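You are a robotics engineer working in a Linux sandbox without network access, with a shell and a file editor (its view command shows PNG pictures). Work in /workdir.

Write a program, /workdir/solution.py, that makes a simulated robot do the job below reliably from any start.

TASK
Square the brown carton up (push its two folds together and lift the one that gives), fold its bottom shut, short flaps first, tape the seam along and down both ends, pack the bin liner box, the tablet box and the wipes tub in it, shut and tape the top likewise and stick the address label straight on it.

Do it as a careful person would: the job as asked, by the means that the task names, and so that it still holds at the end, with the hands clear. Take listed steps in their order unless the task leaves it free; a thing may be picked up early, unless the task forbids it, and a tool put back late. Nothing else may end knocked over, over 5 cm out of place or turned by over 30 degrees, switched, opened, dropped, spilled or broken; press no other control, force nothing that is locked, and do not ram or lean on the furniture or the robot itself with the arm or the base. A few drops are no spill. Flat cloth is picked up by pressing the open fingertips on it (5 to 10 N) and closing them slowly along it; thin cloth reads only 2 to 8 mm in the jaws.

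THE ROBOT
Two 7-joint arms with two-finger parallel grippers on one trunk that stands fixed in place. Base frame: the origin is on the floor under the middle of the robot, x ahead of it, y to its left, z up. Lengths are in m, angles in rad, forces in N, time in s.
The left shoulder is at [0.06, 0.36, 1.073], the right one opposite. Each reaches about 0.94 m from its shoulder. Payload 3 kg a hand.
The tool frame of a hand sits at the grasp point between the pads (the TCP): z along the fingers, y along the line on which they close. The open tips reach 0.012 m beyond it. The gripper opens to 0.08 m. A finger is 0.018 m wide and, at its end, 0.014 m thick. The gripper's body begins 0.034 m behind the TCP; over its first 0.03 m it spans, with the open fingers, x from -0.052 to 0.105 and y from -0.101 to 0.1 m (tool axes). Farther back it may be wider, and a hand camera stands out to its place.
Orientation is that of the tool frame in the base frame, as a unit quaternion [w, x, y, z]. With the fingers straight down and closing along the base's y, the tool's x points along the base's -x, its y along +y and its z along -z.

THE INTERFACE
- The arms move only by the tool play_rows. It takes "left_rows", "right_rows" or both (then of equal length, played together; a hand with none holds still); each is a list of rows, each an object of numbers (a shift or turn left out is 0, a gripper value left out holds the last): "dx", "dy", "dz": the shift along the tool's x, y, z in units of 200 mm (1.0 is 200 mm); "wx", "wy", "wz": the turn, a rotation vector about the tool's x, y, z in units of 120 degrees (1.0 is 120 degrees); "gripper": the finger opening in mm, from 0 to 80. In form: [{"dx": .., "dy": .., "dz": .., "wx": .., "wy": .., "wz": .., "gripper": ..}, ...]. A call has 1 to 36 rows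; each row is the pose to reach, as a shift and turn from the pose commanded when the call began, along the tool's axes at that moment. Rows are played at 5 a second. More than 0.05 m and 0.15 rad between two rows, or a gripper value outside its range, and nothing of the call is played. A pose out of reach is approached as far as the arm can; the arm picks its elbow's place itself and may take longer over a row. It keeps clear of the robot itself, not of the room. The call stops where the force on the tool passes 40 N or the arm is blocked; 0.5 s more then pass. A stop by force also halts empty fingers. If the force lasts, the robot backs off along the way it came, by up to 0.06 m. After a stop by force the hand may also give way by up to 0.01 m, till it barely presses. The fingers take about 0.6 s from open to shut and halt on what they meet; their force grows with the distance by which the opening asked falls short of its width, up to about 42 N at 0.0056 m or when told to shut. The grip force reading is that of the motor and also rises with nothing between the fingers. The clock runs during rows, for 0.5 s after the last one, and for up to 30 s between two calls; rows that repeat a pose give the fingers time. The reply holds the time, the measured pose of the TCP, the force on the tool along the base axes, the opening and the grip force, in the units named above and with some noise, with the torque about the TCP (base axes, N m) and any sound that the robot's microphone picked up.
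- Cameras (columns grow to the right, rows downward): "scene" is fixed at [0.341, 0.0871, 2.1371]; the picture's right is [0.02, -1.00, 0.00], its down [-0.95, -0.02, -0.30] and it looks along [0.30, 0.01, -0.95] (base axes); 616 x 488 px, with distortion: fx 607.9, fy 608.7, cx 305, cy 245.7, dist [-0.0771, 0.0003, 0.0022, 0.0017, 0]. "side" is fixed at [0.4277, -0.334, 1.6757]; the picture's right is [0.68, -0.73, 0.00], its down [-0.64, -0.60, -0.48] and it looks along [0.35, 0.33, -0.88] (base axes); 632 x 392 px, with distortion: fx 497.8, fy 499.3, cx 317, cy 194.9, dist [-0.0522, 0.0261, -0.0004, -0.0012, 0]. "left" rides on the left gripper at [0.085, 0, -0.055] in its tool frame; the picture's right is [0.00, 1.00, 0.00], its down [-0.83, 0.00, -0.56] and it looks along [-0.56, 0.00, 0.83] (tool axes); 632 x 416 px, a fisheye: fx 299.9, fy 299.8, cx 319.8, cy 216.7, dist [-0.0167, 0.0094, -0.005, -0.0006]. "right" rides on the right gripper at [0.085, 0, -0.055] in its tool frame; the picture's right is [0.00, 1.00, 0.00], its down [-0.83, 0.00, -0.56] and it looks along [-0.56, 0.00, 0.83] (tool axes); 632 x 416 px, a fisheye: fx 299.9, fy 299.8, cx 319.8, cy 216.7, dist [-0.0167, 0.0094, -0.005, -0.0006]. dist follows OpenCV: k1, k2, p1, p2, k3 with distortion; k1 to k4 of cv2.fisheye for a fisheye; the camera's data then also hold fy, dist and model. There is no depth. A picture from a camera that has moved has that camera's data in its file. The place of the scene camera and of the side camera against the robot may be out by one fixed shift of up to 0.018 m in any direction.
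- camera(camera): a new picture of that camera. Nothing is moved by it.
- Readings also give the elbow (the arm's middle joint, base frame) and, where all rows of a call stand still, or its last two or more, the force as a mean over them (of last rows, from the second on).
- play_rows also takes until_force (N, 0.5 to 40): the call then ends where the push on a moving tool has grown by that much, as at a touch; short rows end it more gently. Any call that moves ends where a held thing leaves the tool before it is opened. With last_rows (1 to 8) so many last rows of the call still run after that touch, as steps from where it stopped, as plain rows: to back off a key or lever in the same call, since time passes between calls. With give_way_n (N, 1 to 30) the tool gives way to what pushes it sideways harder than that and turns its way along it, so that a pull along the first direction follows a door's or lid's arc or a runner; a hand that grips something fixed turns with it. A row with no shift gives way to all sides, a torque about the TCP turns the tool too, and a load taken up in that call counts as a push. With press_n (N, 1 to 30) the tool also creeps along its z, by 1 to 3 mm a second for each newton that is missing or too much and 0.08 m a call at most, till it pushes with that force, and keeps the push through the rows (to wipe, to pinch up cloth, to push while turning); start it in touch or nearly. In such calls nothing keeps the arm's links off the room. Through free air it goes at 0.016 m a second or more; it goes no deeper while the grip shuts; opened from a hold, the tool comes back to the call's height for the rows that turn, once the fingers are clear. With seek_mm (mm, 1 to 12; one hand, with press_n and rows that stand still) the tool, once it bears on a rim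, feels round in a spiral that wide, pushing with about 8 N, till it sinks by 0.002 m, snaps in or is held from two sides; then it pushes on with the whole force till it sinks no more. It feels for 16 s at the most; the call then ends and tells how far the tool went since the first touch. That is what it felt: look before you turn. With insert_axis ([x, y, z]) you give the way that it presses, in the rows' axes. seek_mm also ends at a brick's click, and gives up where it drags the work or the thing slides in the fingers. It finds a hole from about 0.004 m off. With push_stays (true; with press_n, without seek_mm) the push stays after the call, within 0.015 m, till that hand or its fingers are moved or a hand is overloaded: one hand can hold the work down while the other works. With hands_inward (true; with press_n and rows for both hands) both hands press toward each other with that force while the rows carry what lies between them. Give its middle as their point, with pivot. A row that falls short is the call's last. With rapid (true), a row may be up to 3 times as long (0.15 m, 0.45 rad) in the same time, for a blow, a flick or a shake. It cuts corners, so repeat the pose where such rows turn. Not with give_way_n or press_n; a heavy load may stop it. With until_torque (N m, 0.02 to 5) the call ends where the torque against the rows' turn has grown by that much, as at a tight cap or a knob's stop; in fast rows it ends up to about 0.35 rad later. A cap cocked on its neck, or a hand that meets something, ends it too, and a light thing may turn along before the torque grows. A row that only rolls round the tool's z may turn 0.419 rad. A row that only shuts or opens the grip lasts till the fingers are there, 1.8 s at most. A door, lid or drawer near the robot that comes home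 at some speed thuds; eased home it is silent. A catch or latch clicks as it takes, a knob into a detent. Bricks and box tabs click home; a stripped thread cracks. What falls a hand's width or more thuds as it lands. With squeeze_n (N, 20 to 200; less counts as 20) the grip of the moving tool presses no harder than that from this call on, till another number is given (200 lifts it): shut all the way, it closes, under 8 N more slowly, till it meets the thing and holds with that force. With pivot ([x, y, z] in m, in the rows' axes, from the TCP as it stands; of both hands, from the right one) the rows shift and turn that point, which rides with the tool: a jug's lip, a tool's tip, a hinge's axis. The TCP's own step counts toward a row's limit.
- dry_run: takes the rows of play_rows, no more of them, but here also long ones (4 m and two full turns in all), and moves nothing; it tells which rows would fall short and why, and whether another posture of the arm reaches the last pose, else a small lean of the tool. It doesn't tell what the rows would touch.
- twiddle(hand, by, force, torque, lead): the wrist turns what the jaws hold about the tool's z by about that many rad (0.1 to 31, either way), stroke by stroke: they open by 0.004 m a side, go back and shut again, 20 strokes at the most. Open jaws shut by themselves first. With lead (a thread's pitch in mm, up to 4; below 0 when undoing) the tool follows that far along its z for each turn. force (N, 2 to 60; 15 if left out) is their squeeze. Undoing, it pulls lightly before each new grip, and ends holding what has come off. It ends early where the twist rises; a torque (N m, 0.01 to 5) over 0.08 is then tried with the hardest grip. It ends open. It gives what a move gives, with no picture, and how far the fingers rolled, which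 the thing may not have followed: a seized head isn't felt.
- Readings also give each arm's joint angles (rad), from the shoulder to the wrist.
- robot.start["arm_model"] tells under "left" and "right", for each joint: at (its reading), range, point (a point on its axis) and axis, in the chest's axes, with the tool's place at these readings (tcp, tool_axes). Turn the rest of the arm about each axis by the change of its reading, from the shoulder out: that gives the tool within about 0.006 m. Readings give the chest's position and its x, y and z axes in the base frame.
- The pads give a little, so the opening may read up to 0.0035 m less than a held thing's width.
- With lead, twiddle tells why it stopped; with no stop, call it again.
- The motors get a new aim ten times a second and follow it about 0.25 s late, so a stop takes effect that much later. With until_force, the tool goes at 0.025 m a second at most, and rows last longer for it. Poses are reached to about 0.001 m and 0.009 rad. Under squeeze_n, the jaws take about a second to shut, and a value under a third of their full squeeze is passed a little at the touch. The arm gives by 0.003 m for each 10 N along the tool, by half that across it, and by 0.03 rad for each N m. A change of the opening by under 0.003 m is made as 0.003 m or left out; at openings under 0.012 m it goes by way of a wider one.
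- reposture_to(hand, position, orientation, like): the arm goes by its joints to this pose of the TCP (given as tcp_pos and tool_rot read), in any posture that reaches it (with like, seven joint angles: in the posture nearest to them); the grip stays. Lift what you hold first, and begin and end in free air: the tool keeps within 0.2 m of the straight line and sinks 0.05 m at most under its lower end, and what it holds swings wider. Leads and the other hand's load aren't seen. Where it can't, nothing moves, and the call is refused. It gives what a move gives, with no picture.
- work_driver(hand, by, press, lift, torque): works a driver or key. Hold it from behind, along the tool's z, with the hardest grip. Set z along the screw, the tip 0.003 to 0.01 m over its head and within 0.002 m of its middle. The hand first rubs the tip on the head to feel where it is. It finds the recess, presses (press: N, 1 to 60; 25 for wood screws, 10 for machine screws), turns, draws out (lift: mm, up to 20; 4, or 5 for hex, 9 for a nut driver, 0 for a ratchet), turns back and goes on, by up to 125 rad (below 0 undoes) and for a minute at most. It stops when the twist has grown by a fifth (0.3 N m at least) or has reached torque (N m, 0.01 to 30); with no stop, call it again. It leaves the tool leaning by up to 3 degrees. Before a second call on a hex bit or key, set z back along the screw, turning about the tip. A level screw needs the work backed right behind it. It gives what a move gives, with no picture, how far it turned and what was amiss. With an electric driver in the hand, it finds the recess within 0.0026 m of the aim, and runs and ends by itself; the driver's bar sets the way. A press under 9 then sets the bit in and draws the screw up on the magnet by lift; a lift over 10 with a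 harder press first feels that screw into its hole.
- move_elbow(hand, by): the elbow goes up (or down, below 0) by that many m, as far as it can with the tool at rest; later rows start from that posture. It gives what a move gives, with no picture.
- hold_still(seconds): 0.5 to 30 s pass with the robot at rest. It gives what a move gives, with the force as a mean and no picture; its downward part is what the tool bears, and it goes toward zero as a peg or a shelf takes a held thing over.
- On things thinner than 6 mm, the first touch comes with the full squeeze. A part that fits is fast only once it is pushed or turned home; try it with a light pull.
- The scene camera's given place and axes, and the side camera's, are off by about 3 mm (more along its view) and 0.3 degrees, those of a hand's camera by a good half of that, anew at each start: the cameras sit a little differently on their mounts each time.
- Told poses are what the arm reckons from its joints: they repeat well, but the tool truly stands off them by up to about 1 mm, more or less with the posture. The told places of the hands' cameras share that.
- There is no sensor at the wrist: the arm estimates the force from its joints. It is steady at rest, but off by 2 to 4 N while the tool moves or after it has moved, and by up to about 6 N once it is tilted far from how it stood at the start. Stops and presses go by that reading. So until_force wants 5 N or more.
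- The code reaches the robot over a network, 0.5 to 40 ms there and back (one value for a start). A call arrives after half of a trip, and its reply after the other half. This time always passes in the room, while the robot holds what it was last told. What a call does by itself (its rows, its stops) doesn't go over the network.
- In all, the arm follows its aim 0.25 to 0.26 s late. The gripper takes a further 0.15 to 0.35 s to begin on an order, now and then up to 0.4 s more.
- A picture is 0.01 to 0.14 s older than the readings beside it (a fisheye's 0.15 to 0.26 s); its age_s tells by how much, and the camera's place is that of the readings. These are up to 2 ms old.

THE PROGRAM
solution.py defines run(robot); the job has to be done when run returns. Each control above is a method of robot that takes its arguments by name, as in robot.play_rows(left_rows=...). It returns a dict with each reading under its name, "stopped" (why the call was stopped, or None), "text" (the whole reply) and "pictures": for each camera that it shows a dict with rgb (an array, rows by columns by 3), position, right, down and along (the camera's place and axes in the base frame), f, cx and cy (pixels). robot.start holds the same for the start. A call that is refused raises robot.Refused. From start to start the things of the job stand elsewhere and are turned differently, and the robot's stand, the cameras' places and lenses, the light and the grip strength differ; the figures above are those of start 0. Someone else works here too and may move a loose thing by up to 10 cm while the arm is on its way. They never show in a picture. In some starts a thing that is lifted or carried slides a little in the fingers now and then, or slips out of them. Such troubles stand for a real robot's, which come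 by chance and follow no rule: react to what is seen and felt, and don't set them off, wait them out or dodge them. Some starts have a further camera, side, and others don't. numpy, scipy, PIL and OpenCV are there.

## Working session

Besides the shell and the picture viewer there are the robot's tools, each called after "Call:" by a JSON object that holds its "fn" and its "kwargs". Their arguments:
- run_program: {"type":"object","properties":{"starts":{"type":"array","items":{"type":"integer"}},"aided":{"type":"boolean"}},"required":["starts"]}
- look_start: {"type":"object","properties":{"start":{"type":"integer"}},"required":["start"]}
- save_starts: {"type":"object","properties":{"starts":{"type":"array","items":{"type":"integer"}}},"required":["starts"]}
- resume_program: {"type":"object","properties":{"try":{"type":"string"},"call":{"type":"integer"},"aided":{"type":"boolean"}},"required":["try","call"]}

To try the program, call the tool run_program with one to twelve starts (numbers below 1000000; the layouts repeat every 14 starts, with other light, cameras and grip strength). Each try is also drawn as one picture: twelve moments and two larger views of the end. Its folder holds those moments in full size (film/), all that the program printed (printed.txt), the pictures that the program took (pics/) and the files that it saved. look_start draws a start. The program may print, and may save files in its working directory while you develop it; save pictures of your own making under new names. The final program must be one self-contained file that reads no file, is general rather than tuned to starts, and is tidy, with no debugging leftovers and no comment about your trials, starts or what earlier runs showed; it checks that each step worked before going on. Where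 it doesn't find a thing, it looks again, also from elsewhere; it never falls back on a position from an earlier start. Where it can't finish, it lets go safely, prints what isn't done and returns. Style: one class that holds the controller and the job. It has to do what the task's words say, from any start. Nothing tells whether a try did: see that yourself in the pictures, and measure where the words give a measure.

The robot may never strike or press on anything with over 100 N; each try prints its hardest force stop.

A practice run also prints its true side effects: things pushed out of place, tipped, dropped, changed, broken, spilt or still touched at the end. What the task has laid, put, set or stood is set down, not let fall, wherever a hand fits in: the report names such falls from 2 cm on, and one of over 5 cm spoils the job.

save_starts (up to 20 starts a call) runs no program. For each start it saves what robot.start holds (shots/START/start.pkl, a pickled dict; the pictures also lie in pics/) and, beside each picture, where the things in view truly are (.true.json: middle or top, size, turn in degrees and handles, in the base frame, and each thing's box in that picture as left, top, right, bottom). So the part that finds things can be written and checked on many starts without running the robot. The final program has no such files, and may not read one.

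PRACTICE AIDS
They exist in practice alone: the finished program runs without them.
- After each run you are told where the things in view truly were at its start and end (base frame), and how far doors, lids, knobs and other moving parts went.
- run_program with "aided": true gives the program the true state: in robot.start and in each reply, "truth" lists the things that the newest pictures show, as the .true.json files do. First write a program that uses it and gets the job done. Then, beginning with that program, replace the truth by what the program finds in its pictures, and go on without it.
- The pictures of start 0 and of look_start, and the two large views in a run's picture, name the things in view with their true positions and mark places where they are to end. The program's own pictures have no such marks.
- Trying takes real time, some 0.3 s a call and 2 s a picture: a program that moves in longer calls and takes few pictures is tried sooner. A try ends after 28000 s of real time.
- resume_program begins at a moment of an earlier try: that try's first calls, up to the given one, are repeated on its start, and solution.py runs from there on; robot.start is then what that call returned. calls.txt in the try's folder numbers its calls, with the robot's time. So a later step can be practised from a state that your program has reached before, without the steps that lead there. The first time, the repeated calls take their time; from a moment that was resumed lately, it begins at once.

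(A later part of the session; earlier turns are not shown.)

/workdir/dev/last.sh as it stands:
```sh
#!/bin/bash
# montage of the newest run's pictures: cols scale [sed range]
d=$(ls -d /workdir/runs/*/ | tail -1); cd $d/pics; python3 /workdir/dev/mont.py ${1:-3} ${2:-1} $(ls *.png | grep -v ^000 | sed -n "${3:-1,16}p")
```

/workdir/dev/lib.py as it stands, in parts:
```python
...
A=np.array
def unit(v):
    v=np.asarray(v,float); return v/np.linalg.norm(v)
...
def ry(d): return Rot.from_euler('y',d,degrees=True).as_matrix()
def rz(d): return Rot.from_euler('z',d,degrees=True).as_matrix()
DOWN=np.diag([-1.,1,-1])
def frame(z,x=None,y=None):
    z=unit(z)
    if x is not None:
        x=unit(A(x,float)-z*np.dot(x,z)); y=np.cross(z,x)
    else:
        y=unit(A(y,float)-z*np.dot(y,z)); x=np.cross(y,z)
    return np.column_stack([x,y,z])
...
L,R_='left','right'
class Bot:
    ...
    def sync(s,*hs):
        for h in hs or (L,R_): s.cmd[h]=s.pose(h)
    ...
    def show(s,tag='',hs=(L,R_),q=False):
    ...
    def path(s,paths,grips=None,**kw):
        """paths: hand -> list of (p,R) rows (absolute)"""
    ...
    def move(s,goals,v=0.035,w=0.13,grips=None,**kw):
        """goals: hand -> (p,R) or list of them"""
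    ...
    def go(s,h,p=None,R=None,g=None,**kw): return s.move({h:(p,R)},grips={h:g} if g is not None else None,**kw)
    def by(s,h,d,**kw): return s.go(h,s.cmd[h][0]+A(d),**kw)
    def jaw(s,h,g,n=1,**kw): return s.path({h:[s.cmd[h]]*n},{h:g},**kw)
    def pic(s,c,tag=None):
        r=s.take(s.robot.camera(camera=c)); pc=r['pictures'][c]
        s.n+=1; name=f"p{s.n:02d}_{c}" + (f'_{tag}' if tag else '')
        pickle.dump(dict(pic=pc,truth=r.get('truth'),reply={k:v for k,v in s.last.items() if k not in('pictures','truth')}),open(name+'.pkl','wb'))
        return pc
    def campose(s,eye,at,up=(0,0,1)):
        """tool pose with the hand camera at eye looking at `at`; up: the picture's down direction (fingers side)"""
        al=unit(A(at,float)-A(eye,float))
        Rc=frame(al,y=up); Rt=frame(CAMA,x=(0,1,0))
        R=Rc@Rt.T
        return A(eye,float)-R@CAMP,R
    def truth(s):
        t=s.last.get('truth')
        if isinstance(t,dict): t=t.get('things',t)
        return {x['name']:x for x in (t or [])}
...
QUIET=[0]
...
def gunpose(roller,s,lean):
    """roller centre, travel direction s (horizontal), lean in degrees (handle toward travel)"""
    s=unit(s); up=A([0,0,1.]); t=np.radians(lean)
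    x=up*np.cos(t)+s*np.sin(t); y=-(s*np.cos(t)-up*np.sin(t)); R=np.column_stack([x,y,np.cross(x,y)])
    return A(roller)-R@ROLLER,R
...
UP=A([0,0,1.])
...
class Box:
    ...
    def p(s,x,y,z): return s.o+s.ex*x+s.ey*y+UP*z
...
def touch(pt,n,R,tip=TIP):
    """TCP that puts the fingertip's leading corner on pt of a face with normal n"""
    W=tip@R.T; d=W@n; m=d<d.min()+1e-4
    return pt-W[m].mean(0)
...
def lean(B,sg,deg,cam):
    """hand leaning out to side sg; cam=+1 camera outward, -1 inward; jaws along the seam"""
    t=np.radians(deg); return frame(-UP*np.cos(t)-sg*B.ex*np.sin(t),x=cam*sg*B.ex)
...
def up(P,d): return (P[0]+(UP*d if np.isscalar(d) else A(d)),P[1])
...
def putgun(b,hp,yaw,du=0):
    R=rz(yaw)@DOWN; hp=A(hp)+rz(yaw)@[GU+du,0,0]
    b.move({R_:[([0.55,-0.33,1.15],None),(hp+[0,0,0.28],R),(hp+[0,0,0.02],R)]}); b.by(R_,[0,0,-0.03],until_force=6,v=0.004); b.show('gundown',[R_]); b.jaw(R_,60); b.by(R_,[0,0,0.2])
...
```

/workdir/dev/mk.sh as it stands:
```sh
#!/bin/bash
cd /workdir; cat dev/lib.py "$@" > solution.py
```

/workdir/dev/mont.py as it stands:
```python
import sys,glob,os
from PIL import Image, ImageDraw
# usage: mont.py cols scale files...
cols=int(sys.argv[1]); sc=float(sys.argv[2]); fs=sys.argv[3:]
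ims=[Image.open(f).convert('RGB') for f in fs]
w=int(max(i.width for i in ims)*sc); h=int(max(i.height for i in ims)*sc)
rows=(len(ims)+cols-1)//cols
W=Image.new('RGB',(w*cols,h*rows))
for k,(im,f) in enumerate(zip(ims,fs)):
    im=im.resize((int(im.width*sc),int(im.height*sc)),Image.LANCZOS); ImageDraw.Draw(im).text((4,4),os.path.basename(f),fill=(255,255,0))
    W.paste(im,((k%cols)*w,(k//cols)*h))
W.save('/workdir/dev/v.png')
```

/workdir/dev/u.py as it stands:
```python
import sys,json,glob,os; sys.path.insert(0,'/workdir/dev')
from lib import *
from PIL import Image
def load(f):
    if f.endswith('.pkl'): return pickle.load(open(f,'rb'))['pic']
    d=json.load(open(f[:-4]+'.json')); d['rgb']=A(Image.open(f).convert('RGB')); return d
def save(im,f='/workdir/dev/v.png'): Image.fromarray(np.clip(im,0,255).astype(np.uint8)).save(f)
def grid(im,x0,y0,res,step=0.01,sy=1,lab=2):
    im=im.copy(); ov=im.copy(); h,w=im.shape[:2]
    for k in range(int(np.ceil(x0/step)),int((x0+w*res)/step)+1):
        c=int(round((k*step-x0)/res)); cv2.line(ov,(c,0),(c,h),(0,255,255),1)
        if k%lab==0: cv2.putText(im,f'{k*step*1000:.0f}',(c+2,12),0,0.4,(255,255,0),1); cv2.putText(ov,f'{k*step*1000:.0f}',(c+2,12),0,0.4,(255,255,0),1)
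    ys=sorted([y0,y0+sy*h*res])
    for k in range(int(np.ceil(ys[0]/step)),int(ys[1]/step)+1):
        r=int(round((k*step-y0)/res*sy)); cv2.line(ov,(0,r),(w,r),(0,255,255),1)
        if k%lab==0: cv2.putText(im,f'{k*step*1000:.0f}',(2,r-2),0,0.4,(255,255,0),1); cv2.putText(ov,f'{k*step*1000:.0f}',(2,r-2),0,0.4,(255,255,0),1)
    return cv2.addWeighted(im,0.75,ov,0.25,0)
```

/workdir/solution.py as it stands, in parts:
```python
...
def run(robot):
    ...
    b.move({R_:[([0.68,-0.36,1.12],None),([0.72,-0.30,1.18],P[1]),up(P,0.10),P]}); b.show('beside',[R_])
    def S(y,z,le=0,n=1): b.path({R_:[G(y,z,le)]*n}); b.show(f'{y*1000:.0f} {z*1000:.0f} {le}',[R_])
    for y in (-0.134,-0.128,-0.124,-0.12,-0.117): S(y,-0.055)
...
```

Call:
{"fn": "resume_program", "kwargs": {"try": "037_start0", "call": 237, "aided": true}}

```text
start 0: the program ran to its end; ended at 558 s after 61 calls; force stops 0; side effects: parcel back top is still touched; parcel front top is still touched; parcel gun is still touched; picture: runs/041_start0/film.png
truly, at the start (base frame, m): brown carton middle [0.74, 0.025, 0.752], turned -90.0 degrees; bin liner box middle [0.708, 0.396, 0.772], turned 97.0 degrees; brown carton inside top [0.695, 0.025, 0.828], turned -90.0 degrees; tablet box middle [0.768, 0.261, 0.775], turned -127.0 degrees; wipes tub middle [0.607, 0.333, 0.785], turned 42.0 degrees; address label middle [0.875, 0.31, 0.825], turned -90.0 degrees; brown carton back bottom flap middle [0.651, -0.125, 0.761], turned to 0.0 degrees (shut 90.0, open 0.0); brown carton front bottom flap middle [0.651, 0.025, 0.752], turned to 0.0 degrees (shut 90.0, open 0.0); brown carton left bottom flap middle [0.655, 0.06, 0.758], turned to 0.0 degrees (shut 90.0, open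 0.0)
truly, at the end (base frame, m): brown carton middle [0.672, -0.157, 0.802], turned -178.0 degrees; bin liner box middle [0.61, -0.094, 0.78], turned 87.0 degrees; brown carton inside top [0.669, -0.08, 0.758], turned -178.0 degrees; tablet box middle [0.681, -0.109, 0.78], turned -88.0 degrees; wipes tub middle [0.666, -0.04, 0.789], turned 44.0 degrees; address label middle [0.875, 0.31, 0.825], turned -90.0 degrees; brown carton right top flap middle [0.592, -0.081, 0.849], turned to 90.0 degrees (shut 90.0, open 0.0); brown carton right wall middle [0.554, -0.084, 0.802], turned to 87.5 degrees (shut 90.0, open 0.0); brown carton back top flap middle [0.662, -0.041, 0.853], turned to 90.3 degrees (shut 90.0, open 0.0); red tape gun middle [0.783, -0.073, 1.008], turned 71.0 degrees; brown carton front top flap middle [0.67, -0.118, 0.853], turned to 90.3 degrees (shut 90.0, open 0.0); brown carton right bottom flap middle [0.592, -0.081, 0.755], turned to 89.7 degrees (shut 90.0, open 0.0); brown carton back wall middle [0.66, -0.003, 0.802], turned to 92.5 degrees (shut 90.0, open 0.0); brown carton back bottom flap middle [0.662, -0.041, 0.752], turned to 90.0 degrees (shut 90.0, open 0.0); brown carton front bottom flap middle [0.67, -0.118, 0.752], turned to 90.0 degrees (shut 90.0, open 0.0); brown carton left top flap middle [0.74, -0.079, 0.849], turned to 90.0 degrees (shut 90.0, open 0.0)
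truly, parts that move: brown carton back bottom flap turns from 90 (shut) to 0 (open) degrees: 0 at the start, 0 to 90 on the way, 90 at the end; brown carton front bottom flap turns from 90 (shut) to 0 (open) degrees: 0 at the start, 0 to 90.1 on the way, 90 at the end; brown carton left bottom flap turns from 90 (shut) to 0 (open) degrees: 0 at the start, 0 to 89.8 on the way, 89.7 at the end; brown carton back top flap turns from 90 (shut) to 0 (open) degrees: -42.4 at the start, -42.4 to 90.3 on the way, 90.3 at the end; brown carton left top flap turns from 90 (shut) to 0 (open) degrees: 0.9 at the start, 0.9 to 108.3 on the way, 90 at the end; brown carton right top flap turns from 90 (shut) to 0 (open) degrees: 1 at the start, 1 to 107.5 on the way, 90 at the end; brown carton front top flap turns from 90 (shut) to 0 (open) degrees: -42.2 at the start, -42.2 to 90.3 on the way, 90.3 at the end; brown carton back wall turns from 90 (shut) to 0 (open) degrees: 92.5 at the start, 92.5 to 92.5 on the way, 92.5 at the end
2 1.8] F[0.1 3.4 6.3] w0.0 |r [666 -139 954] e[-0.8 0.2 -1.3] F[0.2 0.7 -1.3] w80.0
A90 t=501 |l [666 -54 869] e[0.9 -0.3 5.2] F[-1.6 0.2 11.0] w0.0 |r [667 -139 956] e[-0.4 0.3 0.2] F[1.0 0.1 -0.9] w80.0
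B90 t=508 |l [667 -52 869] e[1.4 0.9 5.1] F[-1.2 2.4 10.6] w0.0 |r [667 -100 871] e[0.4 -1.2 3.6] F[-0.1 -3.4 3.3] w0.0
   front [0.671, -0.155, 0.802] -179.0 t90 lW=87.5 bW=92.5 lB=89.7 fB=90.0 bB=90.0 lT=88.7 rT=88.7 fT=51.7 bT=52.9 
   box [ 0.6665 -0.078 ] 91.0 shear [2.5]
gripgun t=531 |r [693 -413 781] e[-1.9 -0.1 1.0] F[1.4 -0.2 -0.4] w21.9
beside t=540 |r [846 -75 997] e[-0.4 -0.3 -0.3] F[-4.9 -1.5 -4.1] w21.9
-134 -55 0 t=541 |r [834 -75 998] e[-0.9 0.1 0.1] F[-3.8 -1.4 -4.8] w21.9
-128 -55 0 t=542 |r [828 -76 998] e[-0.1 -0.6 0.6] F[-4.0 -0.3 -5.3] w21.9
-124 -55 0 t=542 |r [824 -76 998] e[0.0 -0.6 0.2] F[-2.0 -0.8 -5.5] w21.9
-120 -55 0 t=543 |r [821 -76 998] e[0.9 -0.6 0.6] F[0.5 -0.9 -4.8] w21.9
   >> heard: rip
-117 -55 0 t=544 |r [819 -76 998] e[1.3 -0.5 0.2] F[1.8 -0.2 -5.1] w21.9
-117 -50 0 t=544 |r [818 -76 1004] e[1.0 -0.2 1.2] F[1.5 -0.6 -5.2] w21.9
-117 -44 0 t=545 |r [819 -76 1009] e[1.4 -0.7 1.0] F[1.8 -0.8 -5.6] w21.9
   >> heard: snap, rip
-117 -39 0 t=546 |r [819 -76 1014] e[1.7 -0.4 0.9] F[1.9 -1.4 -5.8] w21.9
-117 -33 0 t=547 |r [819 -76 1020] e[1.3 -0.3 1.1] F[1.9 -0.9 -5.1] w21.9
   >> heard: rip
-117 -28 0 t=547 |r [819 -76 1026] e[1.5 -1.0 0.7] F[2.1 -0.2 -5.1] w21.9
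-117 -22 0 t=548 |r [818 -76 1031] e[0.9 -0.5 0.4] F[2.1 -1.0 -5.7] w21.9
-117 -17 0 t=549 |r [819 -76 1036] e[1.2 -0.3 -0.0] F[1.8 -0.7 -5.4] w21.9
-117 -11 0 t=550 |r [819 -76 1042] e[1.4 -0.4 0.5] F[0.6 -0.3 -4.9] w21.9
   >> heard: rip
-118 -5 0 t=550 |r [819 -76 1048] e[0.7 -1.0 0.2] F[0.3 -0.3 -5.0] w21.9
-119 2 0 t=551 |r [820 -76 1056] e[0.7 -0.5 1.0] F[-1.6 -0.4 -3.2] w21.9
-119 9 0 t=552 |r [819 -75 1062] e[-0.6 0.3 0.3] F[-3.8 -0.7 -5.0] w21.9
-117 15 0 t=552 |r [818 -75 1067] e[0.3 0.3 -0.4] F[-4.9 -1.2 -5.3] w21.9
-112 18 0 t=553 |r [812 -75 1070] e[-0.5 0.6 -0.2] F[-3.7 -1.3 -4.0] w21.9
-104 18 0 t=554 |r [804 -76 1070] e[-0.2 -0.6 -0.3] F[-4.1 -0.5 -3.9] w21.9
-98 18 0 t=555 |r [799 -76 1071] e[0.1 -0.3 0.3] F[-3.6 -2.0 -4.8] w21.9
-98 12 0 t=555 |r [798 -76 1067] e[-0.2 0.1 2.7] F[-3.2 -2.0 1.2] w21.9
   >> heard: rip
-90 12 0 t=556 |r [790 -76 1067] e[-0.2 0.2 2.6] F[-3.5 -1.5 2.9] w21.9
-80 12 0 t=557 |r [780 -76 1067] e[-0.1 0.3 2.8] F[-2.3 -0.4 3.5] w21.9
-65 12 0 t=558 |r [766 -75 1067] e[0.2 0.9 2.6] F[-2.4 0.2 3.5] w21.9
   >> heard: rip
```

```bash
cd /workdir; grep -B1 heard runs/031_start0/printed.txt | cut -c1-60; n=$(tail -1 runs/041_start0/calls.txt); echo $n; cat > dev/e1.py <<'E'
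def run(robot):
    b=Bot(robot); B=Box([0.6665,-0.078],91.0,0.8525); QUIET[0]=1
    hp=[0.66,-0.419,0.779]; yaw=10
    def G(y,z,le=0): return gunpose(B.p(0,y,z),B.ey,le)
    b.cmd[R_]=G(-0.065,0.012)
    def S(y,z,le=0,n=1): b.path({R_:[G(y,z,le)]*n}); b.show(f'{y*1000:.0f} {z*1000:.0f} {le}',[R_])
    R=lean(B,1,45,1); P=(touch(B.p(0.052,0.02,0.00175),UP,R),R)
    b.by(L,UP*0.03); b.move({L:[up(P,A([0,0.06,0.06])),up(P,0.01)]},grips={L:0}); b.sync(L); b.move({L:up(P,-0.006)},v=0.005)
    b.path({R_:[G(y,0.012) for y in np.linspace(-0.06,0.09,20)]}); b.show('along',[R_])
    b.path({R_:[G(0.09+0.01*t,0.012-0.003*t,55*t) for t in np.linspace(0,1,14)[1:]]}); b.show('lean',[R_])
    for y,z in ((0.106,0.010),(0.112,0.011),(0.118,0.010),(0.123,0.006),(0.125,0.0),(0.124,-0.006),(0.122,-0.012)): S(y,z,55)
    for z in np.linspace(-0.018,-0.06,8): S(0.119,z,55)
    for le in (50,46,42): S(0.119,-0.06,le,2)
    b.path({R_:[G(0.125+0.008*i,-0.06,42) for i in range(6)]}); b.show('away',[R_])
    b.by(R_,[-0.03,-0.1,0.03]); b.by(L,[0,0.03,0.06]); b.go(L,[0.5,0.2,1.15],DOWN,g=80)
    putgun(b,hp,yaw)
    b.go(R_,[0.5,-0.2,1.1],DOWN)
    b.go(R_,*b.campose(B.p(0,0.24,0.06),B.p(0,0.113,-0.03),up=(0,1,0))); b.show('look',[R_]); b.pic('right')
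    b.go(R_,[0.5,-0.2,1.1],DOWN); b.go(R_,[0.7,-0.25,1.1],rz(90)@DOWN);  b.go(R_,[0.7,-0.2,1.1],rz(160)@DOWN)
    b.go(R_,[0.80,-0.12,0.90],frame([0.2,0.2,-0.9],x=[1,-0.3,0.0])); b.show('look',[R_]); b.pic('right')
    b.go(R_,[0.7,-0.3,1.1],rz(90)@DOWN); b.go(R_,[0.5,-0.4,1.1],DOWN)
E
dev/mk.sh dev/e1.py
```

```text
up t=248 |l [598 -79 941] e[0.0 0.0 0.0] F[-3.5 -0.4 12.1] w
   >> heard: rip, rip
298 557.6 s camera
```

Call:
{"fn": "resume_program", "kwargs": {"try": "041_start0", "call": 298, "aided": true}}

```text
start 0: the program ran to its end; ended at 627 s after 41 calls; force stops 0; side effects: none; picture: runs/042_start0/film.png
truly, at the start (base frame, m): brown carton middle [0.74, 0.025, 0.752], turned -90.0 degrees; bin liner box middle [0.708, 0.396, 0.772], turned 97.0 degrees; brown carton inside top [0.695, 0.025, 0.828], turned -90.0 degrees; tablet box middle [0.768, 0.261, 0.775], turned -127.0 degrees; wipes tub middle [0.607, 0.333, 0.785], turned 42.0 degrees; address label middle [0.875, 0.31, 0.825], turned -90.0 degrees; brown carton back bottom flap middle [0.651, -0.125, 0.761], turned to 0.0 degrees (shut 90.0, open 0.0); brown carton front bottom flap middle [0.651, 0.025, 0.752], turned to 0.0 degrees (shut 90.0, open 0.0); brown carton left bottom flap middle [0.655, 0.06, 0.758], turned to 0.0 degrees (shut 90.0, open 0.0)
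truly, at the end (base frame, m): brown carton middle [0.673, -0.155, 0.802], turned -178.0 degrees; bin liner box middle [0.611, -0.092, 0.78], turned 87.0 degrees; brown carton inside top [0.67, -0.078, 0.758], turned -178.0 degrees; tablet box middle [0.681, -0.107, 0.78], turned -87.0 degrees; wipes tub middle [0.667, -0.039, 0.789], turned 44.0 degrees; address label middle [0.875, 0.31, 0.825], turned -90.0 degrees; brown carton front top flap middle [0.671, -0.117, 0.853], turned to 90.3 degrees (shut 90.0, open 0.0); brown carton back top flap middle [0.662, -0.04, 0.853], turned to 90.3 degrees (shut 90.0, open 0.0); brown carton right top flap middle [0.593, -0.08, 0.849], turned to 90.0 degrees (shut 90.0, open 0.0); red tape gun middle [0.75, -0.386, 0.779], turned 10.0 degrees; brown carton back wall middle [0.66, -0.002, 0.802], turned to 92.5 degrees (shut 90.0, open 0.0); brown carton right wall middle [0.555, -0.083, 0.802], turned to 87.5 degrees (shut 90.0, open 0.0)
truly, parts that move: brown carton back bottom flap turns from 90 (shut) to 0 (open) degrees: 0 at the start, 0 to 90 on the way, 90 at the end; brown carton front bottom flap turns from 90 (shut) to 0 (open) degrees: 0 at the start, 0 to 90.1 on the way, 90 at the end; brown carton left bottom flap turns from 90 (shut) to 0 (open) degrees: 0 at the start, 0 to 89.8 on the way, 89.7 at the end; brown carton back top flap turns from 90 (shut) to 0 (open) degrees: -42.4 at the start, -42.4 to 90.3 on the way, 90.3 at the end; brown carton left top flap turns from 90 (shut) to 0 (open) degrees: 0.9 at the start, 0.9 to 108.3 on the way, 90 at the end; brown carton right top flap turns from 90 (shut) to 0 (open) degrees: 1 at the start, 1 to 107.5 on the way, 90 at the end; brown carton front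 top flap turns from 90 (shut) to 0 (open) degrees: -42.2 at the start, -42.2 to 90.3 on the way, 90.3 at the end; brown carton back wall turns from 90 (shut) to 0 (open) degrees: 92.5 at the start, 92.5 to 92.5 on the way, 92.5 at the end
along t=569 |r [610 -79 1067] e[-0.2 0.4 2.3] F[-2.8 -1.7 4.7] w21.9
   >> heard: rip, rip, rip
lean t=572 |r [422 -82 1006] e[-0.1 0.8 1.7] F[-2.9 -1.5 1.4] w21.9
106 10 55 t=573 |r [416 -82 1007] e[0.1 0.6 1.7] F[-2.5 -1.2 0.2] w21.9
112 11 55 t=573 |r [410 -82 1008] e[-0.6 0.5 1.5] F[-3.0 -1.2 -0.9] w21.9
118 10 55 t=574 |r [403 -82 1007] e[-0.8 0.7 1.6] F[-3.9 -1.0 -1.4] w21.9
123 6 55 t=575 |r [399 -82 1002] e[-0.0 0.8 0.6] F[-2.5 -1.0 -4.4] w21.9
125 0 55 t=576 |r [396 -81 997] e[-1.4 1.5 1.7] F[-6.7 -0.8 -2.5] w21.9
   >> heard: rip
124 -6 55 t=576 |r [397 -82 989] e[-1.3 0.9 0.2] F[-7.7 -1.5 -4.0] w21.9
122 -12 55 t=577 |r [398 -82 984] e[-2.1 1.1 0.6] F[-8.2 -1.1 -4.3] w21.9
119 -18 55 t=578 |r [401 -82 978] e[-2.0 0.9 0.5] F[-10.5 -1.1 -3.8] w22.0
   >> heard: rip
119 -24 55 t=578 |r [401 -81 972] e[-2.4 1.3 0.8] F[-10.1 -0.7 -3.7] w22.0
119 -30 55 t=579 |r [401 -82 965] e[-2.2 0.8 -0.1] F[-9.2 -0.8 -3.7] w22.0
119 -36 55 t=580 |r [401 -81 960] e[-2.5 1.2 0.4] F[-8.5 -1.4 -3.3] w22.0
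   >> heard: rip
119 -42 55 t=581 |r [401 -82 954] e[-1.9 0.5 0.5] F[-9.5 -1.3 -3.3] w22.0
119 -48 55 t=581 |r [401 -81 947] e[-2.3 1.5 0.3] F[-8.8 -1.3 -3.8] w22.0
   >> heard: snap, rip
119 -54 55 t=582 |r [401 -81 941] e[-2.1 1.2 0.1] F[-9.1 -1.3 -4.0] w22.0
119 -60 55 t=583 |r [401 -81 936] e[-2.3 1.2 1.1] F[-9.2 -1.7 -3.4] w22.0
   >> heard: rip
119 -60 50 t=584 |r [414 -81 948] e[-2.0 1.1 0.4] F[-8.4 -1.4 -5.6] w22.0
119 -60 46 t=585 |r [426 -81 956] e[-1.5 1.0 0.5] F[-7.6 -0.6 -4.5] w22.0
119 -60 42 t=586 |r [436 -80 965] e[-2.8 1.5 1.3] F[-10.9 -1.9 -2.8] w22.0
   >> heard: snap
away t=587 |r [393 -82 965] e[0.1 0.6 1.4] F[-2.6 -0.7 -5.4] w22.0
gundown t=602 |r [694 -414 781] e[0.0 0.0 0.0] F[-1.0 -0.4 -2.0] w21.9
   >> stopped in row 8 (right hand): the force on the tool changed by as much as was asked; the commanded pose now l
look t=610 |r [502 -41 861] e[-0.4 0.9 2.0] F[-2.2 1.4 0.7] w59.9
look t=621 |r [801 -119 898] e[0.7 0.9 -2.4] F[-1.4 -0.3 -0.3] w59.9
```

```bash
cd /workdir; dev/last.sh 2 1.4
```

```text
(no output)
```

View /workdir/dev/v.png

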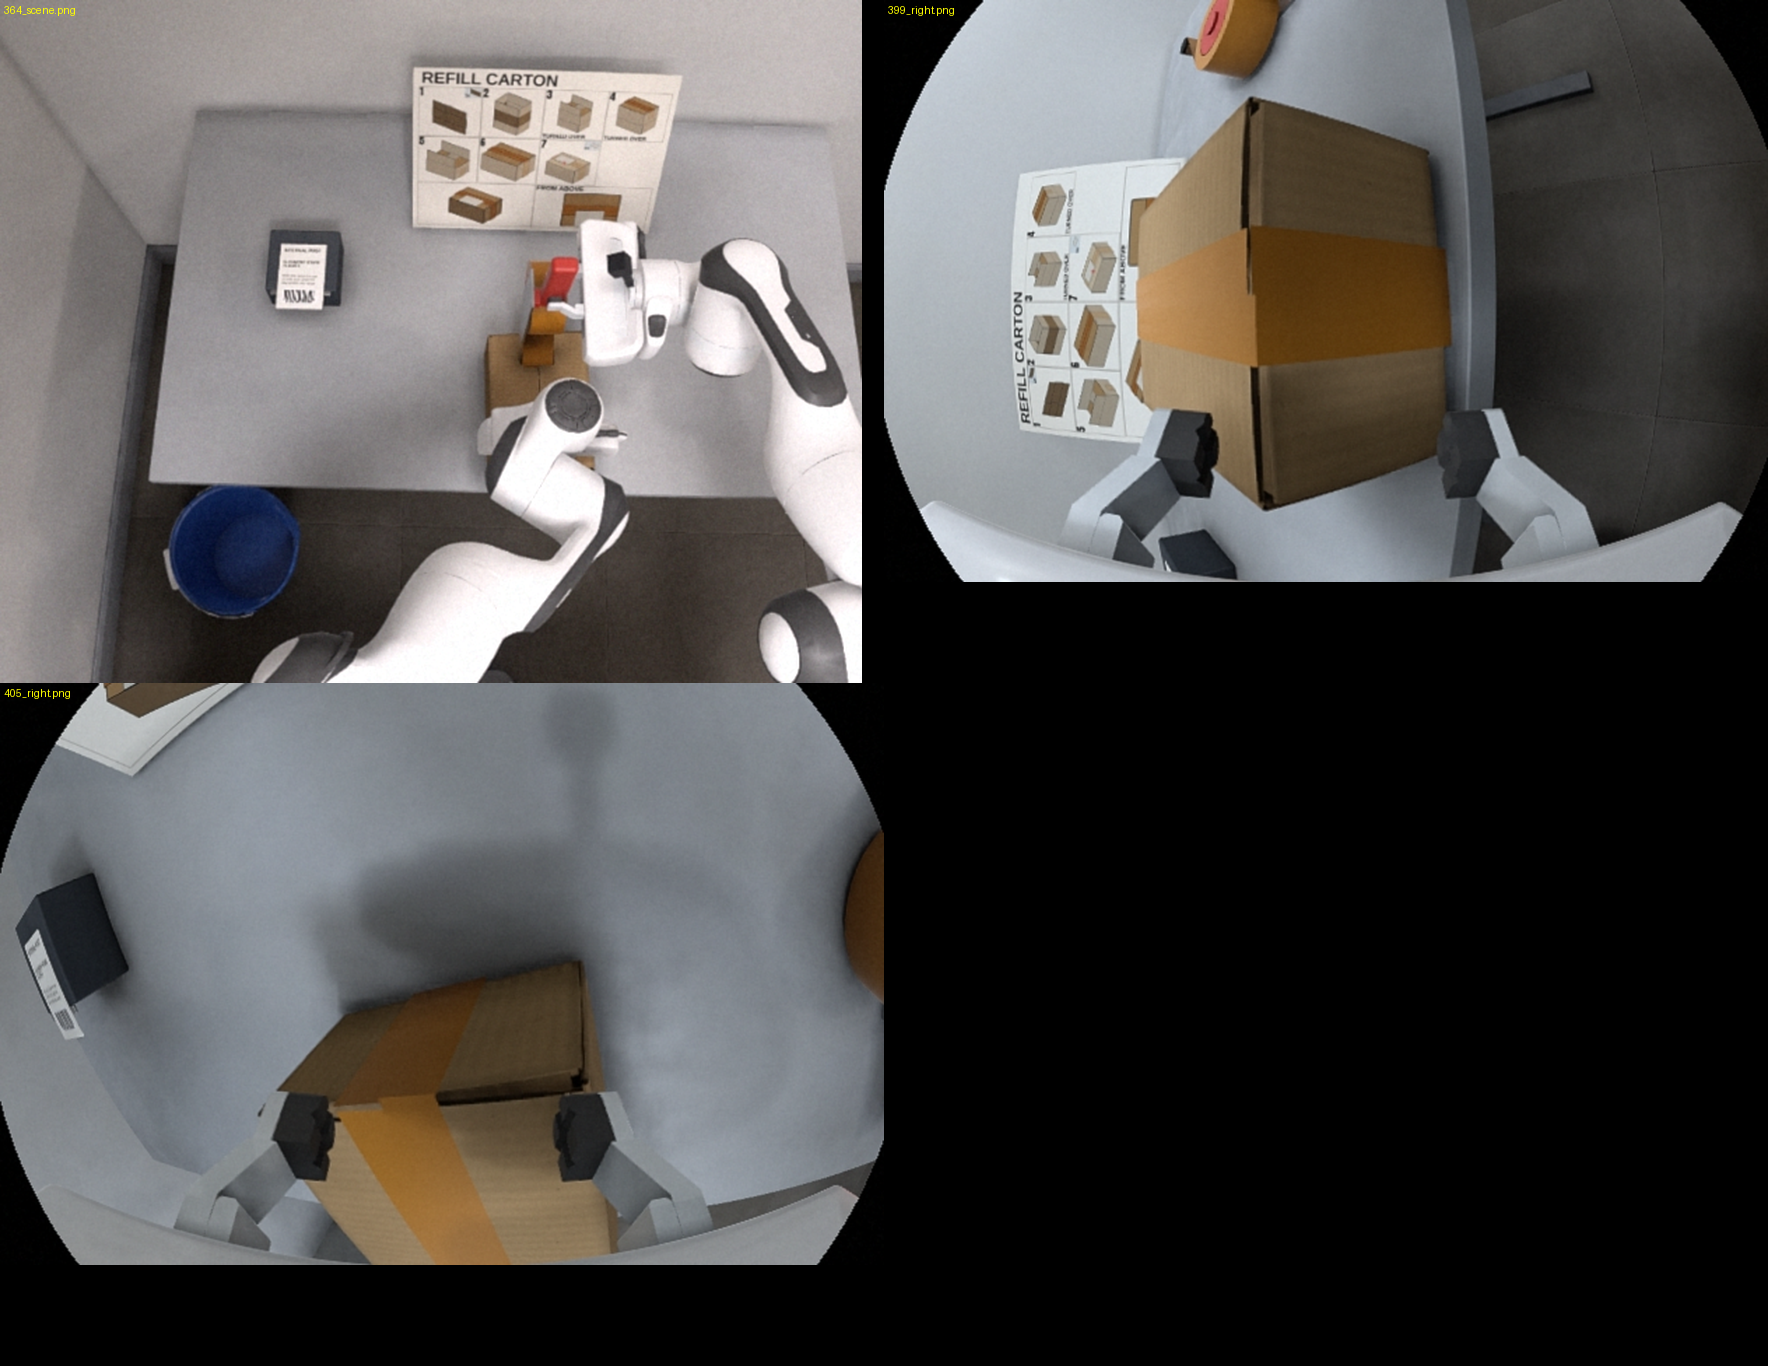

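```bash
cd /workdir
ls runs/002_start0/pics/*.png; python3 - <<'E'
import sys; sys.path.insert(0,'dev')
from u import *
a=load('runs/002_start0/p01_right_card.pkl')['rgb']; c=load('runs/002_start0/p02_left_label.pkl')['rgb']
save(np.vstack([cv2.resize(a,None,fx=2.2,fy=2.2,interpolation=cv2.INTER_CUBIC),cv2.resize(c,None,fx=2.2,fy=2.2,interpolation=cv2.INTER_CUBIC)]))
E
```

```text
runs/002_start0/pics/000_left.png
runs/002_start0/pics/000_right.png
runs/002_start0/pics/000_scene.png
runs/002_start0/pics/000_side.png
runs/002_start0/pics/002_right.png
runs/002_start0/pics/003_left.png
runs/002_start0/pics/006_right.png
runs/002_start0/pics/007_left.png
runs/002_start0/pics/009_right.png
runs/002_start0/pics/012_right.png
runs/002_start0/pics/014_right.png
runs/002_start0/pics/017_right.png
runs/002_start0/pics/018_scene.png
runs/002_start0/pics/019_side.png
```

View /workdir/dev/v.png

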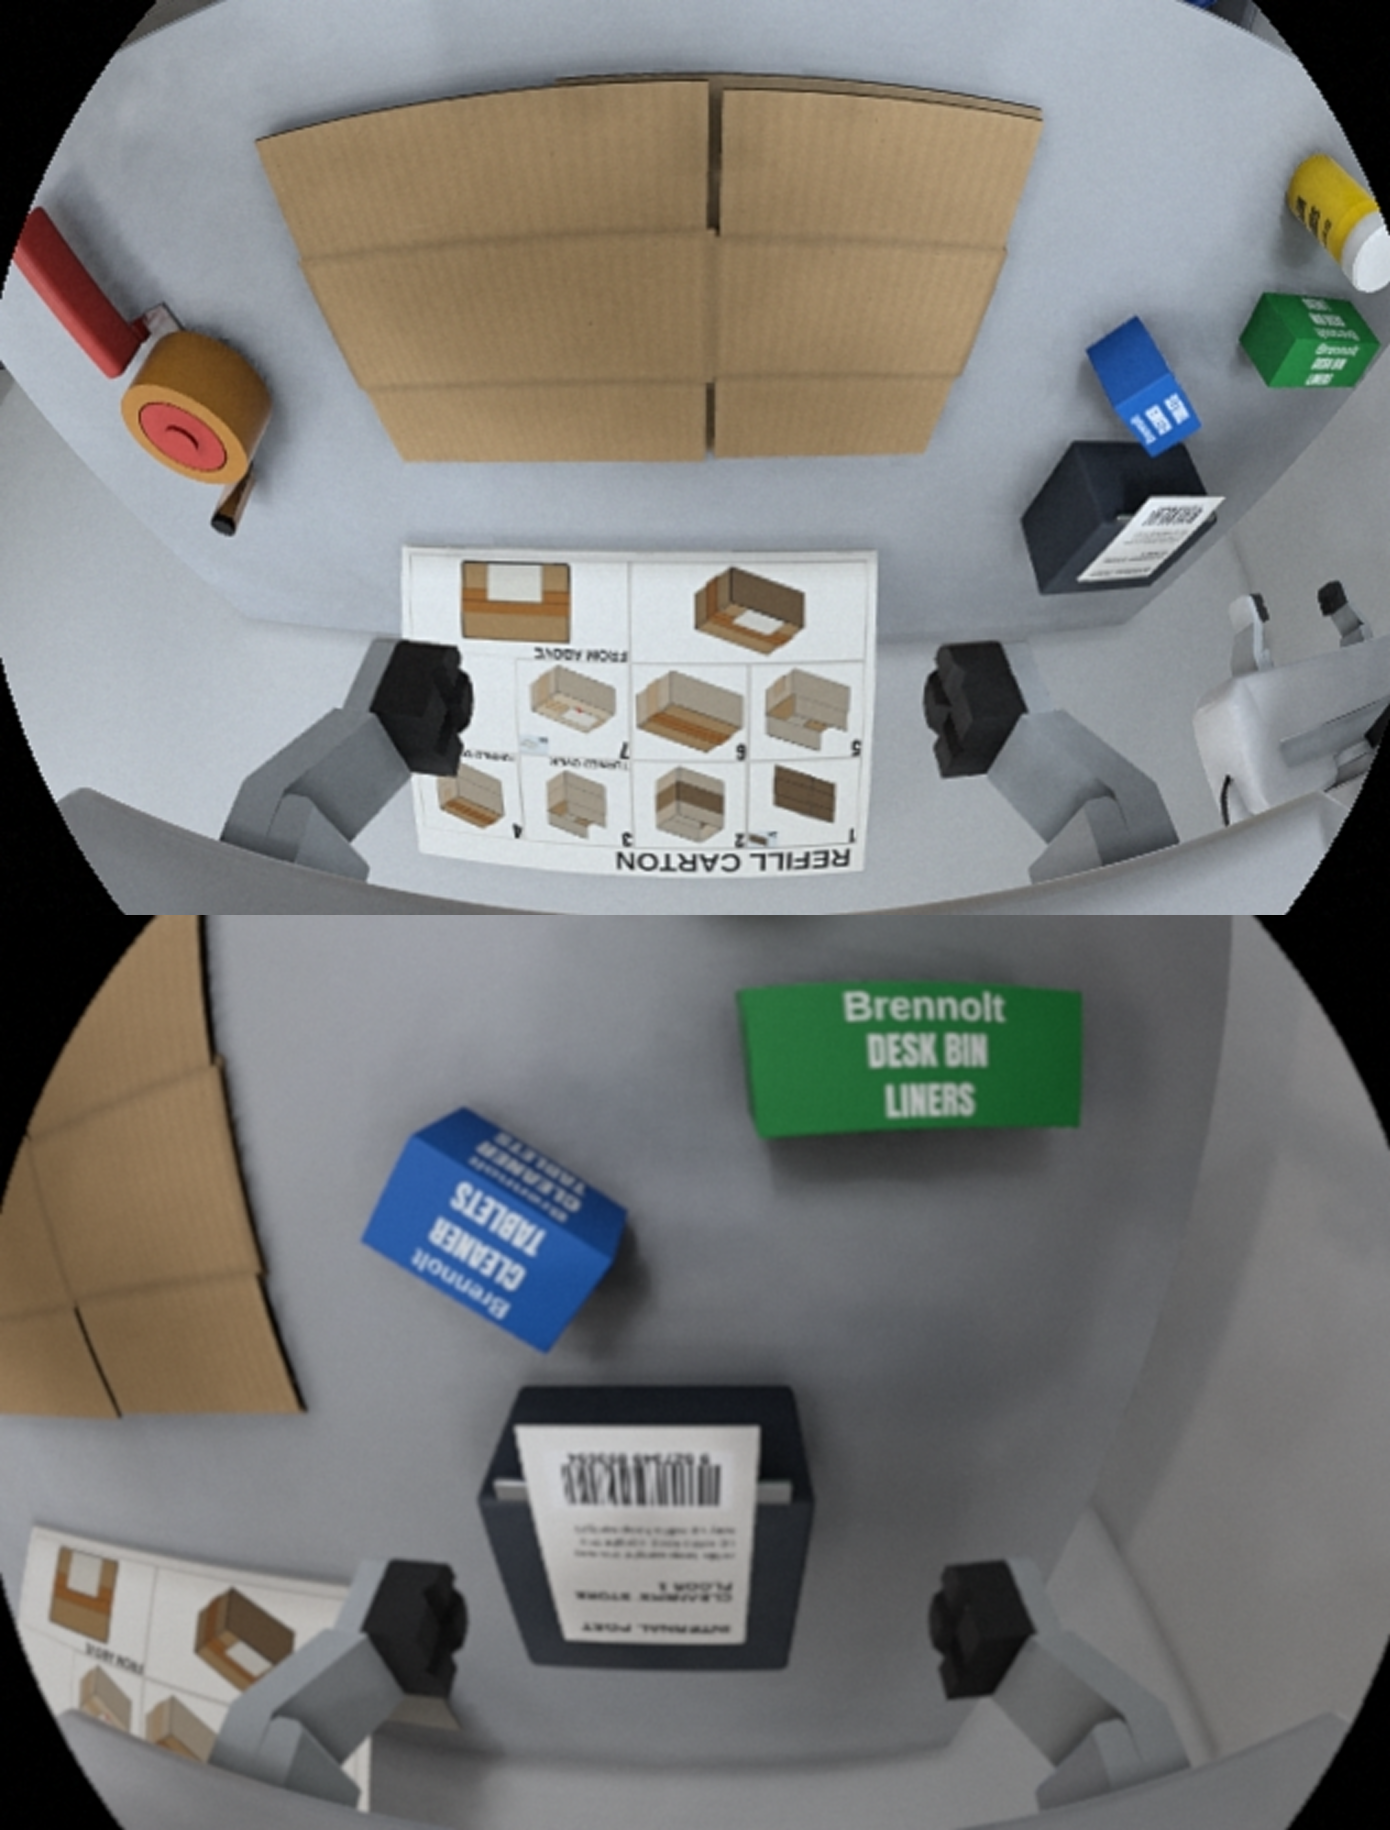

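```bash
cd /workdir; tail -1 runs/042_start0/calls.txt; cat >> dev/lib.py <<'E'
def p_label(pt,d,beta):
    """fingertips' meeting edge at pt; d horizontal direction in which the hand points; camera on the left"""
    d=unit(d); t=np.radians(beta); R=frame(d*np.cos(t)-UP*np.sin(t),x=np.cross(UP,d))
    return A(pt)-R[:,2]*0.012,R
E
cat > dev/e1.py <<'E'
def run(robot):
    b=Bot(robot); B=Box([0.6665,-0.078],92.0,0.8525)
    b.go(R_,[0.65,-0.1,1.1],DOWN)
    b.go(R_,[0.93,-0.12,0.97],frame([0.8,0,-0.6],x=[0,0,1]) if 0 else ry(-35)@DOWN); b.show('card',[R_]); b.pic('right')
    b.go(R_,[0.7,0,1.05],DOWN)
    b.go(R_,[0.80,0.12,0.87],frame([0.15,1,-0.45],x=[-1,0,0])); b.show('look',[R_],q=True); b.pic('right')
    d=A([1,0,0.]); E=A([0.875-0.057,0.31,0.825]); pt=E+d*0.013
    b.move({L:[p_label(pt-d*0.08+UP*0.1,d,40),p_label(pt-d*0.05,d,40)]},grips={L:30}); b.show('pre',[L],q=True); b.pic('left')
    b.move({L:p_label(pt,d,40)},v=0.01); b.show('at',[L]); b.pic('right'); b.pic('left')
    b.jaw(L,0); b.show('shut',[L]); b.pic('right'); print(b.truth().get('address label'))
    for dx,dz in ((0.003,0.012),(0.012,0.03),(0.02,0.06),(0.02,0.10)):
        b.move({L:p_label(pt+d*dx*0+UP*dz,d,40)},v=0.005); b.show('lift',[L]); b.pic('right'); print(b.truth().get('address label'))
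    b.pic('left')
E
dev/mk.sh dev/e1.py
```

```text
339 626.7 s play_rows
```

Call:
{"fn": "resume_program", "kwargs": {"try": "042_start0", "call": 339, "aided": true}}

```text
start 0: the program ran to its end; ended at 650 s after 22 calls; force stops 1, the hardest at 40 N; side effects: parcel label is still touched; parcel back is still touched; picture: runs/043_start0/film.png
truly, at the start (base frame, m): brown carton middle [0.74, 0.025, 0.752], turned -90.0 degrees; bin liner box middle [0.708, 0.396, 0.772], turned 97.0 degrees; brown carton inside top [0.695, 0.025, 0.828], turned -90.0 degrees; tablet box middle [0.768, 0.261, 0.775], turned -127.0 degrees; wipes tub middle [0.607, 0.333, 0.785], turned 42.0 degrees; address label middle [0.875, 0.31, 0.825], turned -90.0 degrees; brown carton back bottom flap middle [0.651, -0.125, 0.761], turned to 0.0 degrees (shut 90.0, open 0.0); brown carton front bottom flap middle [0.651, 0.025, 0.752], turned to 0.0 degrees (shut 90.0, open 0.0); brown carton left bottom flap middle [0.655, 0.06, 0.758], turned to 0.0 degrees (shut 90.0, open 0.0)
truly, at the end (base frame, m): brown carton middle [0.671, -0.154, 0.802], turned -178.0 degrees; address label middle [0.861, 0.309, 0.889], turned -90.0 degrees; label feeder middle [0.901, 0.31, 0.787], turned -90.0 degrees; brown carton back wall middle [0.661, 0.0, 0.802], turned to 92.5 degrees (shut 90.0, open 0.0); brown carton back top flap middle [0.662, -0.039, 0.853], turned to 90.2 degrees (shut 90.0, open 0.0); brown carton left wall middle [0.778, -0.074, 0.802], turned to 87.5 degrees (shut 90.0, open 0.0); brown carton front top flap middle [0.67, -0.115, 0.853], turned to 90.2 degrees (shut 90.0, open 0.0); brown carton right top flap middle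 [0.592, -0.078, 0.849], turned to 89.9 degrees (shut 90.0, open 0.0); brown carton right wall middle [0.554, -0.08, 0.802], turned to 87.5 degrees (shut 90.0, open 0.0); leaflet middle [1.099, -0.08, 0.883], turned -90.0 degrees
truly, parts that move: brown carton back bottom flap turns from 90 (shut) to 0 (open) degrees: 0 at the start, 0 to 90 on the way, 90 at the end; brown carton front bottom flap turns from 90 (shut) to 0 (open) degrees: 0 at the start, 0 to 0 on the way, 0 at the end; brown carton left bottom flap turns from 90 (shut) to 0 (open) degrees: 0 at the start, 0 to 0 on the way, 0 at the end; brown carton right top flap turns from 90 (shut) to 0 (open) degrees: 90 at the start, 89.9 to 90 on the way, 89.9 at the end; brown carton right wall turns from 90 (shut) to 0 (open) degrees: 87.5 at the start, 87.5 to 87.5 on the way, 87.5 at the end; brown carton back top flap turns from 90 (shut) to 0 (open) degrees: 90.3 at the start, 90.2 to 90.3 on the way, 90.2 at the end; brown carton front top flap turns from 90 (shut) to 0 (open) degrees: 90.3 at the start, 90.2 to 90.3 on the way, 90.2 at the end; brown carton back wall turns from 90 (shut) to 0 (open) degrees: 92.5 at the start, 92.5 to 92.5 on the way, 92.5 at the end
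card t=632 |r [929 -120 969] e[-0.7 -0.2 -1.3] F[-1.9 0.7 -0.9] w59.9
look t=636 |r [779 99 906] e[0.0 0.0 0.0] F[-2.0 -1.0 1.0] w59.9 T[-0.26 -0.35 0.11] q[0.09 1.15 0.67 1.11 0.40 0.59 0.05]
   >> stopped in row 9 (right hand): the force on the tool passed its limit at 40 N (the readings are from after the
pre t=640 |l [772 310 833] e[-0.3 -0.5 -0.1] F[0.4 -0.6 1.5] w30.2 T[0.00 0.18 0.04] q[-0.27 0.78 0.32 1.66 -2.53 0.19 0.77]
at t=642 |l [822 310 833] e[-0.0 0.0 -0.0] F[-1.1 -0.7 0.9] w30.2
shut t=644 |l [821 310 844] e[-0.7 0.0 10.9] F[-8.6 2.8 17.7] w2.1
{'name': 'address label', 'centre': [0.877, 0.31, 0.833], 'size': [0.076, 0.114, 0.0], 'yaw': -90.0, 'tilt': 0, 'foot_top_z': [0.825, 0.842]}
lift t=645 |l [825 310 849] e[3.0 0.2 4.4] F[6.1 -0.7 5.5] w0.4
{'name': 'address label', 'centre': [0.879, 0.31, 0.837], 'size': [0.076, 0.114, 0.0], 'yaw': -90.0, 'tilt': 0, 'foot_top_z': [0.825, 0.848]}
lift t=646 |l [822 310 863] e[-0.3 0.0 0.2] F[0.9 0.2 0.5] w0.2
{'name': 'address label', 'centre': [0.875, 0.31, 0.843], 'size': [0.076, 0.114, 0.0], 'yaw': -90.0, 'tilt': 17, 'foot_top_z': [0.825, 0.862]}
lift t=648 |l [821 310 894] e[-0.4 0.0 0.9] F[0.4 0.6 -1.1] w0.2
{'name': 'address label', 'centre': [0.869, 0.31, 0.859], 'size': [0.076, 0.114, 0.0], 'yaw': -90.0, 'tilt': 37, 'foot_top_z': [0.825, 0.892]}
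lift t=650 |l [822 309 933] e[-0.3 -0.6 0.5] F[1.2 0.4 0.0] w0.2
{'name': 'address label', 'centre': [0.861, 0.309, 0.89], 'size': [0.076, 0.114, 0.0], 'yaw': -90.0, 'tilt': 51, 'foot_top_z': [0.847, 0.932]}
```

```bash
cd /workdir; dev/last.sh 3 1.0 1,12
```

```text
(no output)
```

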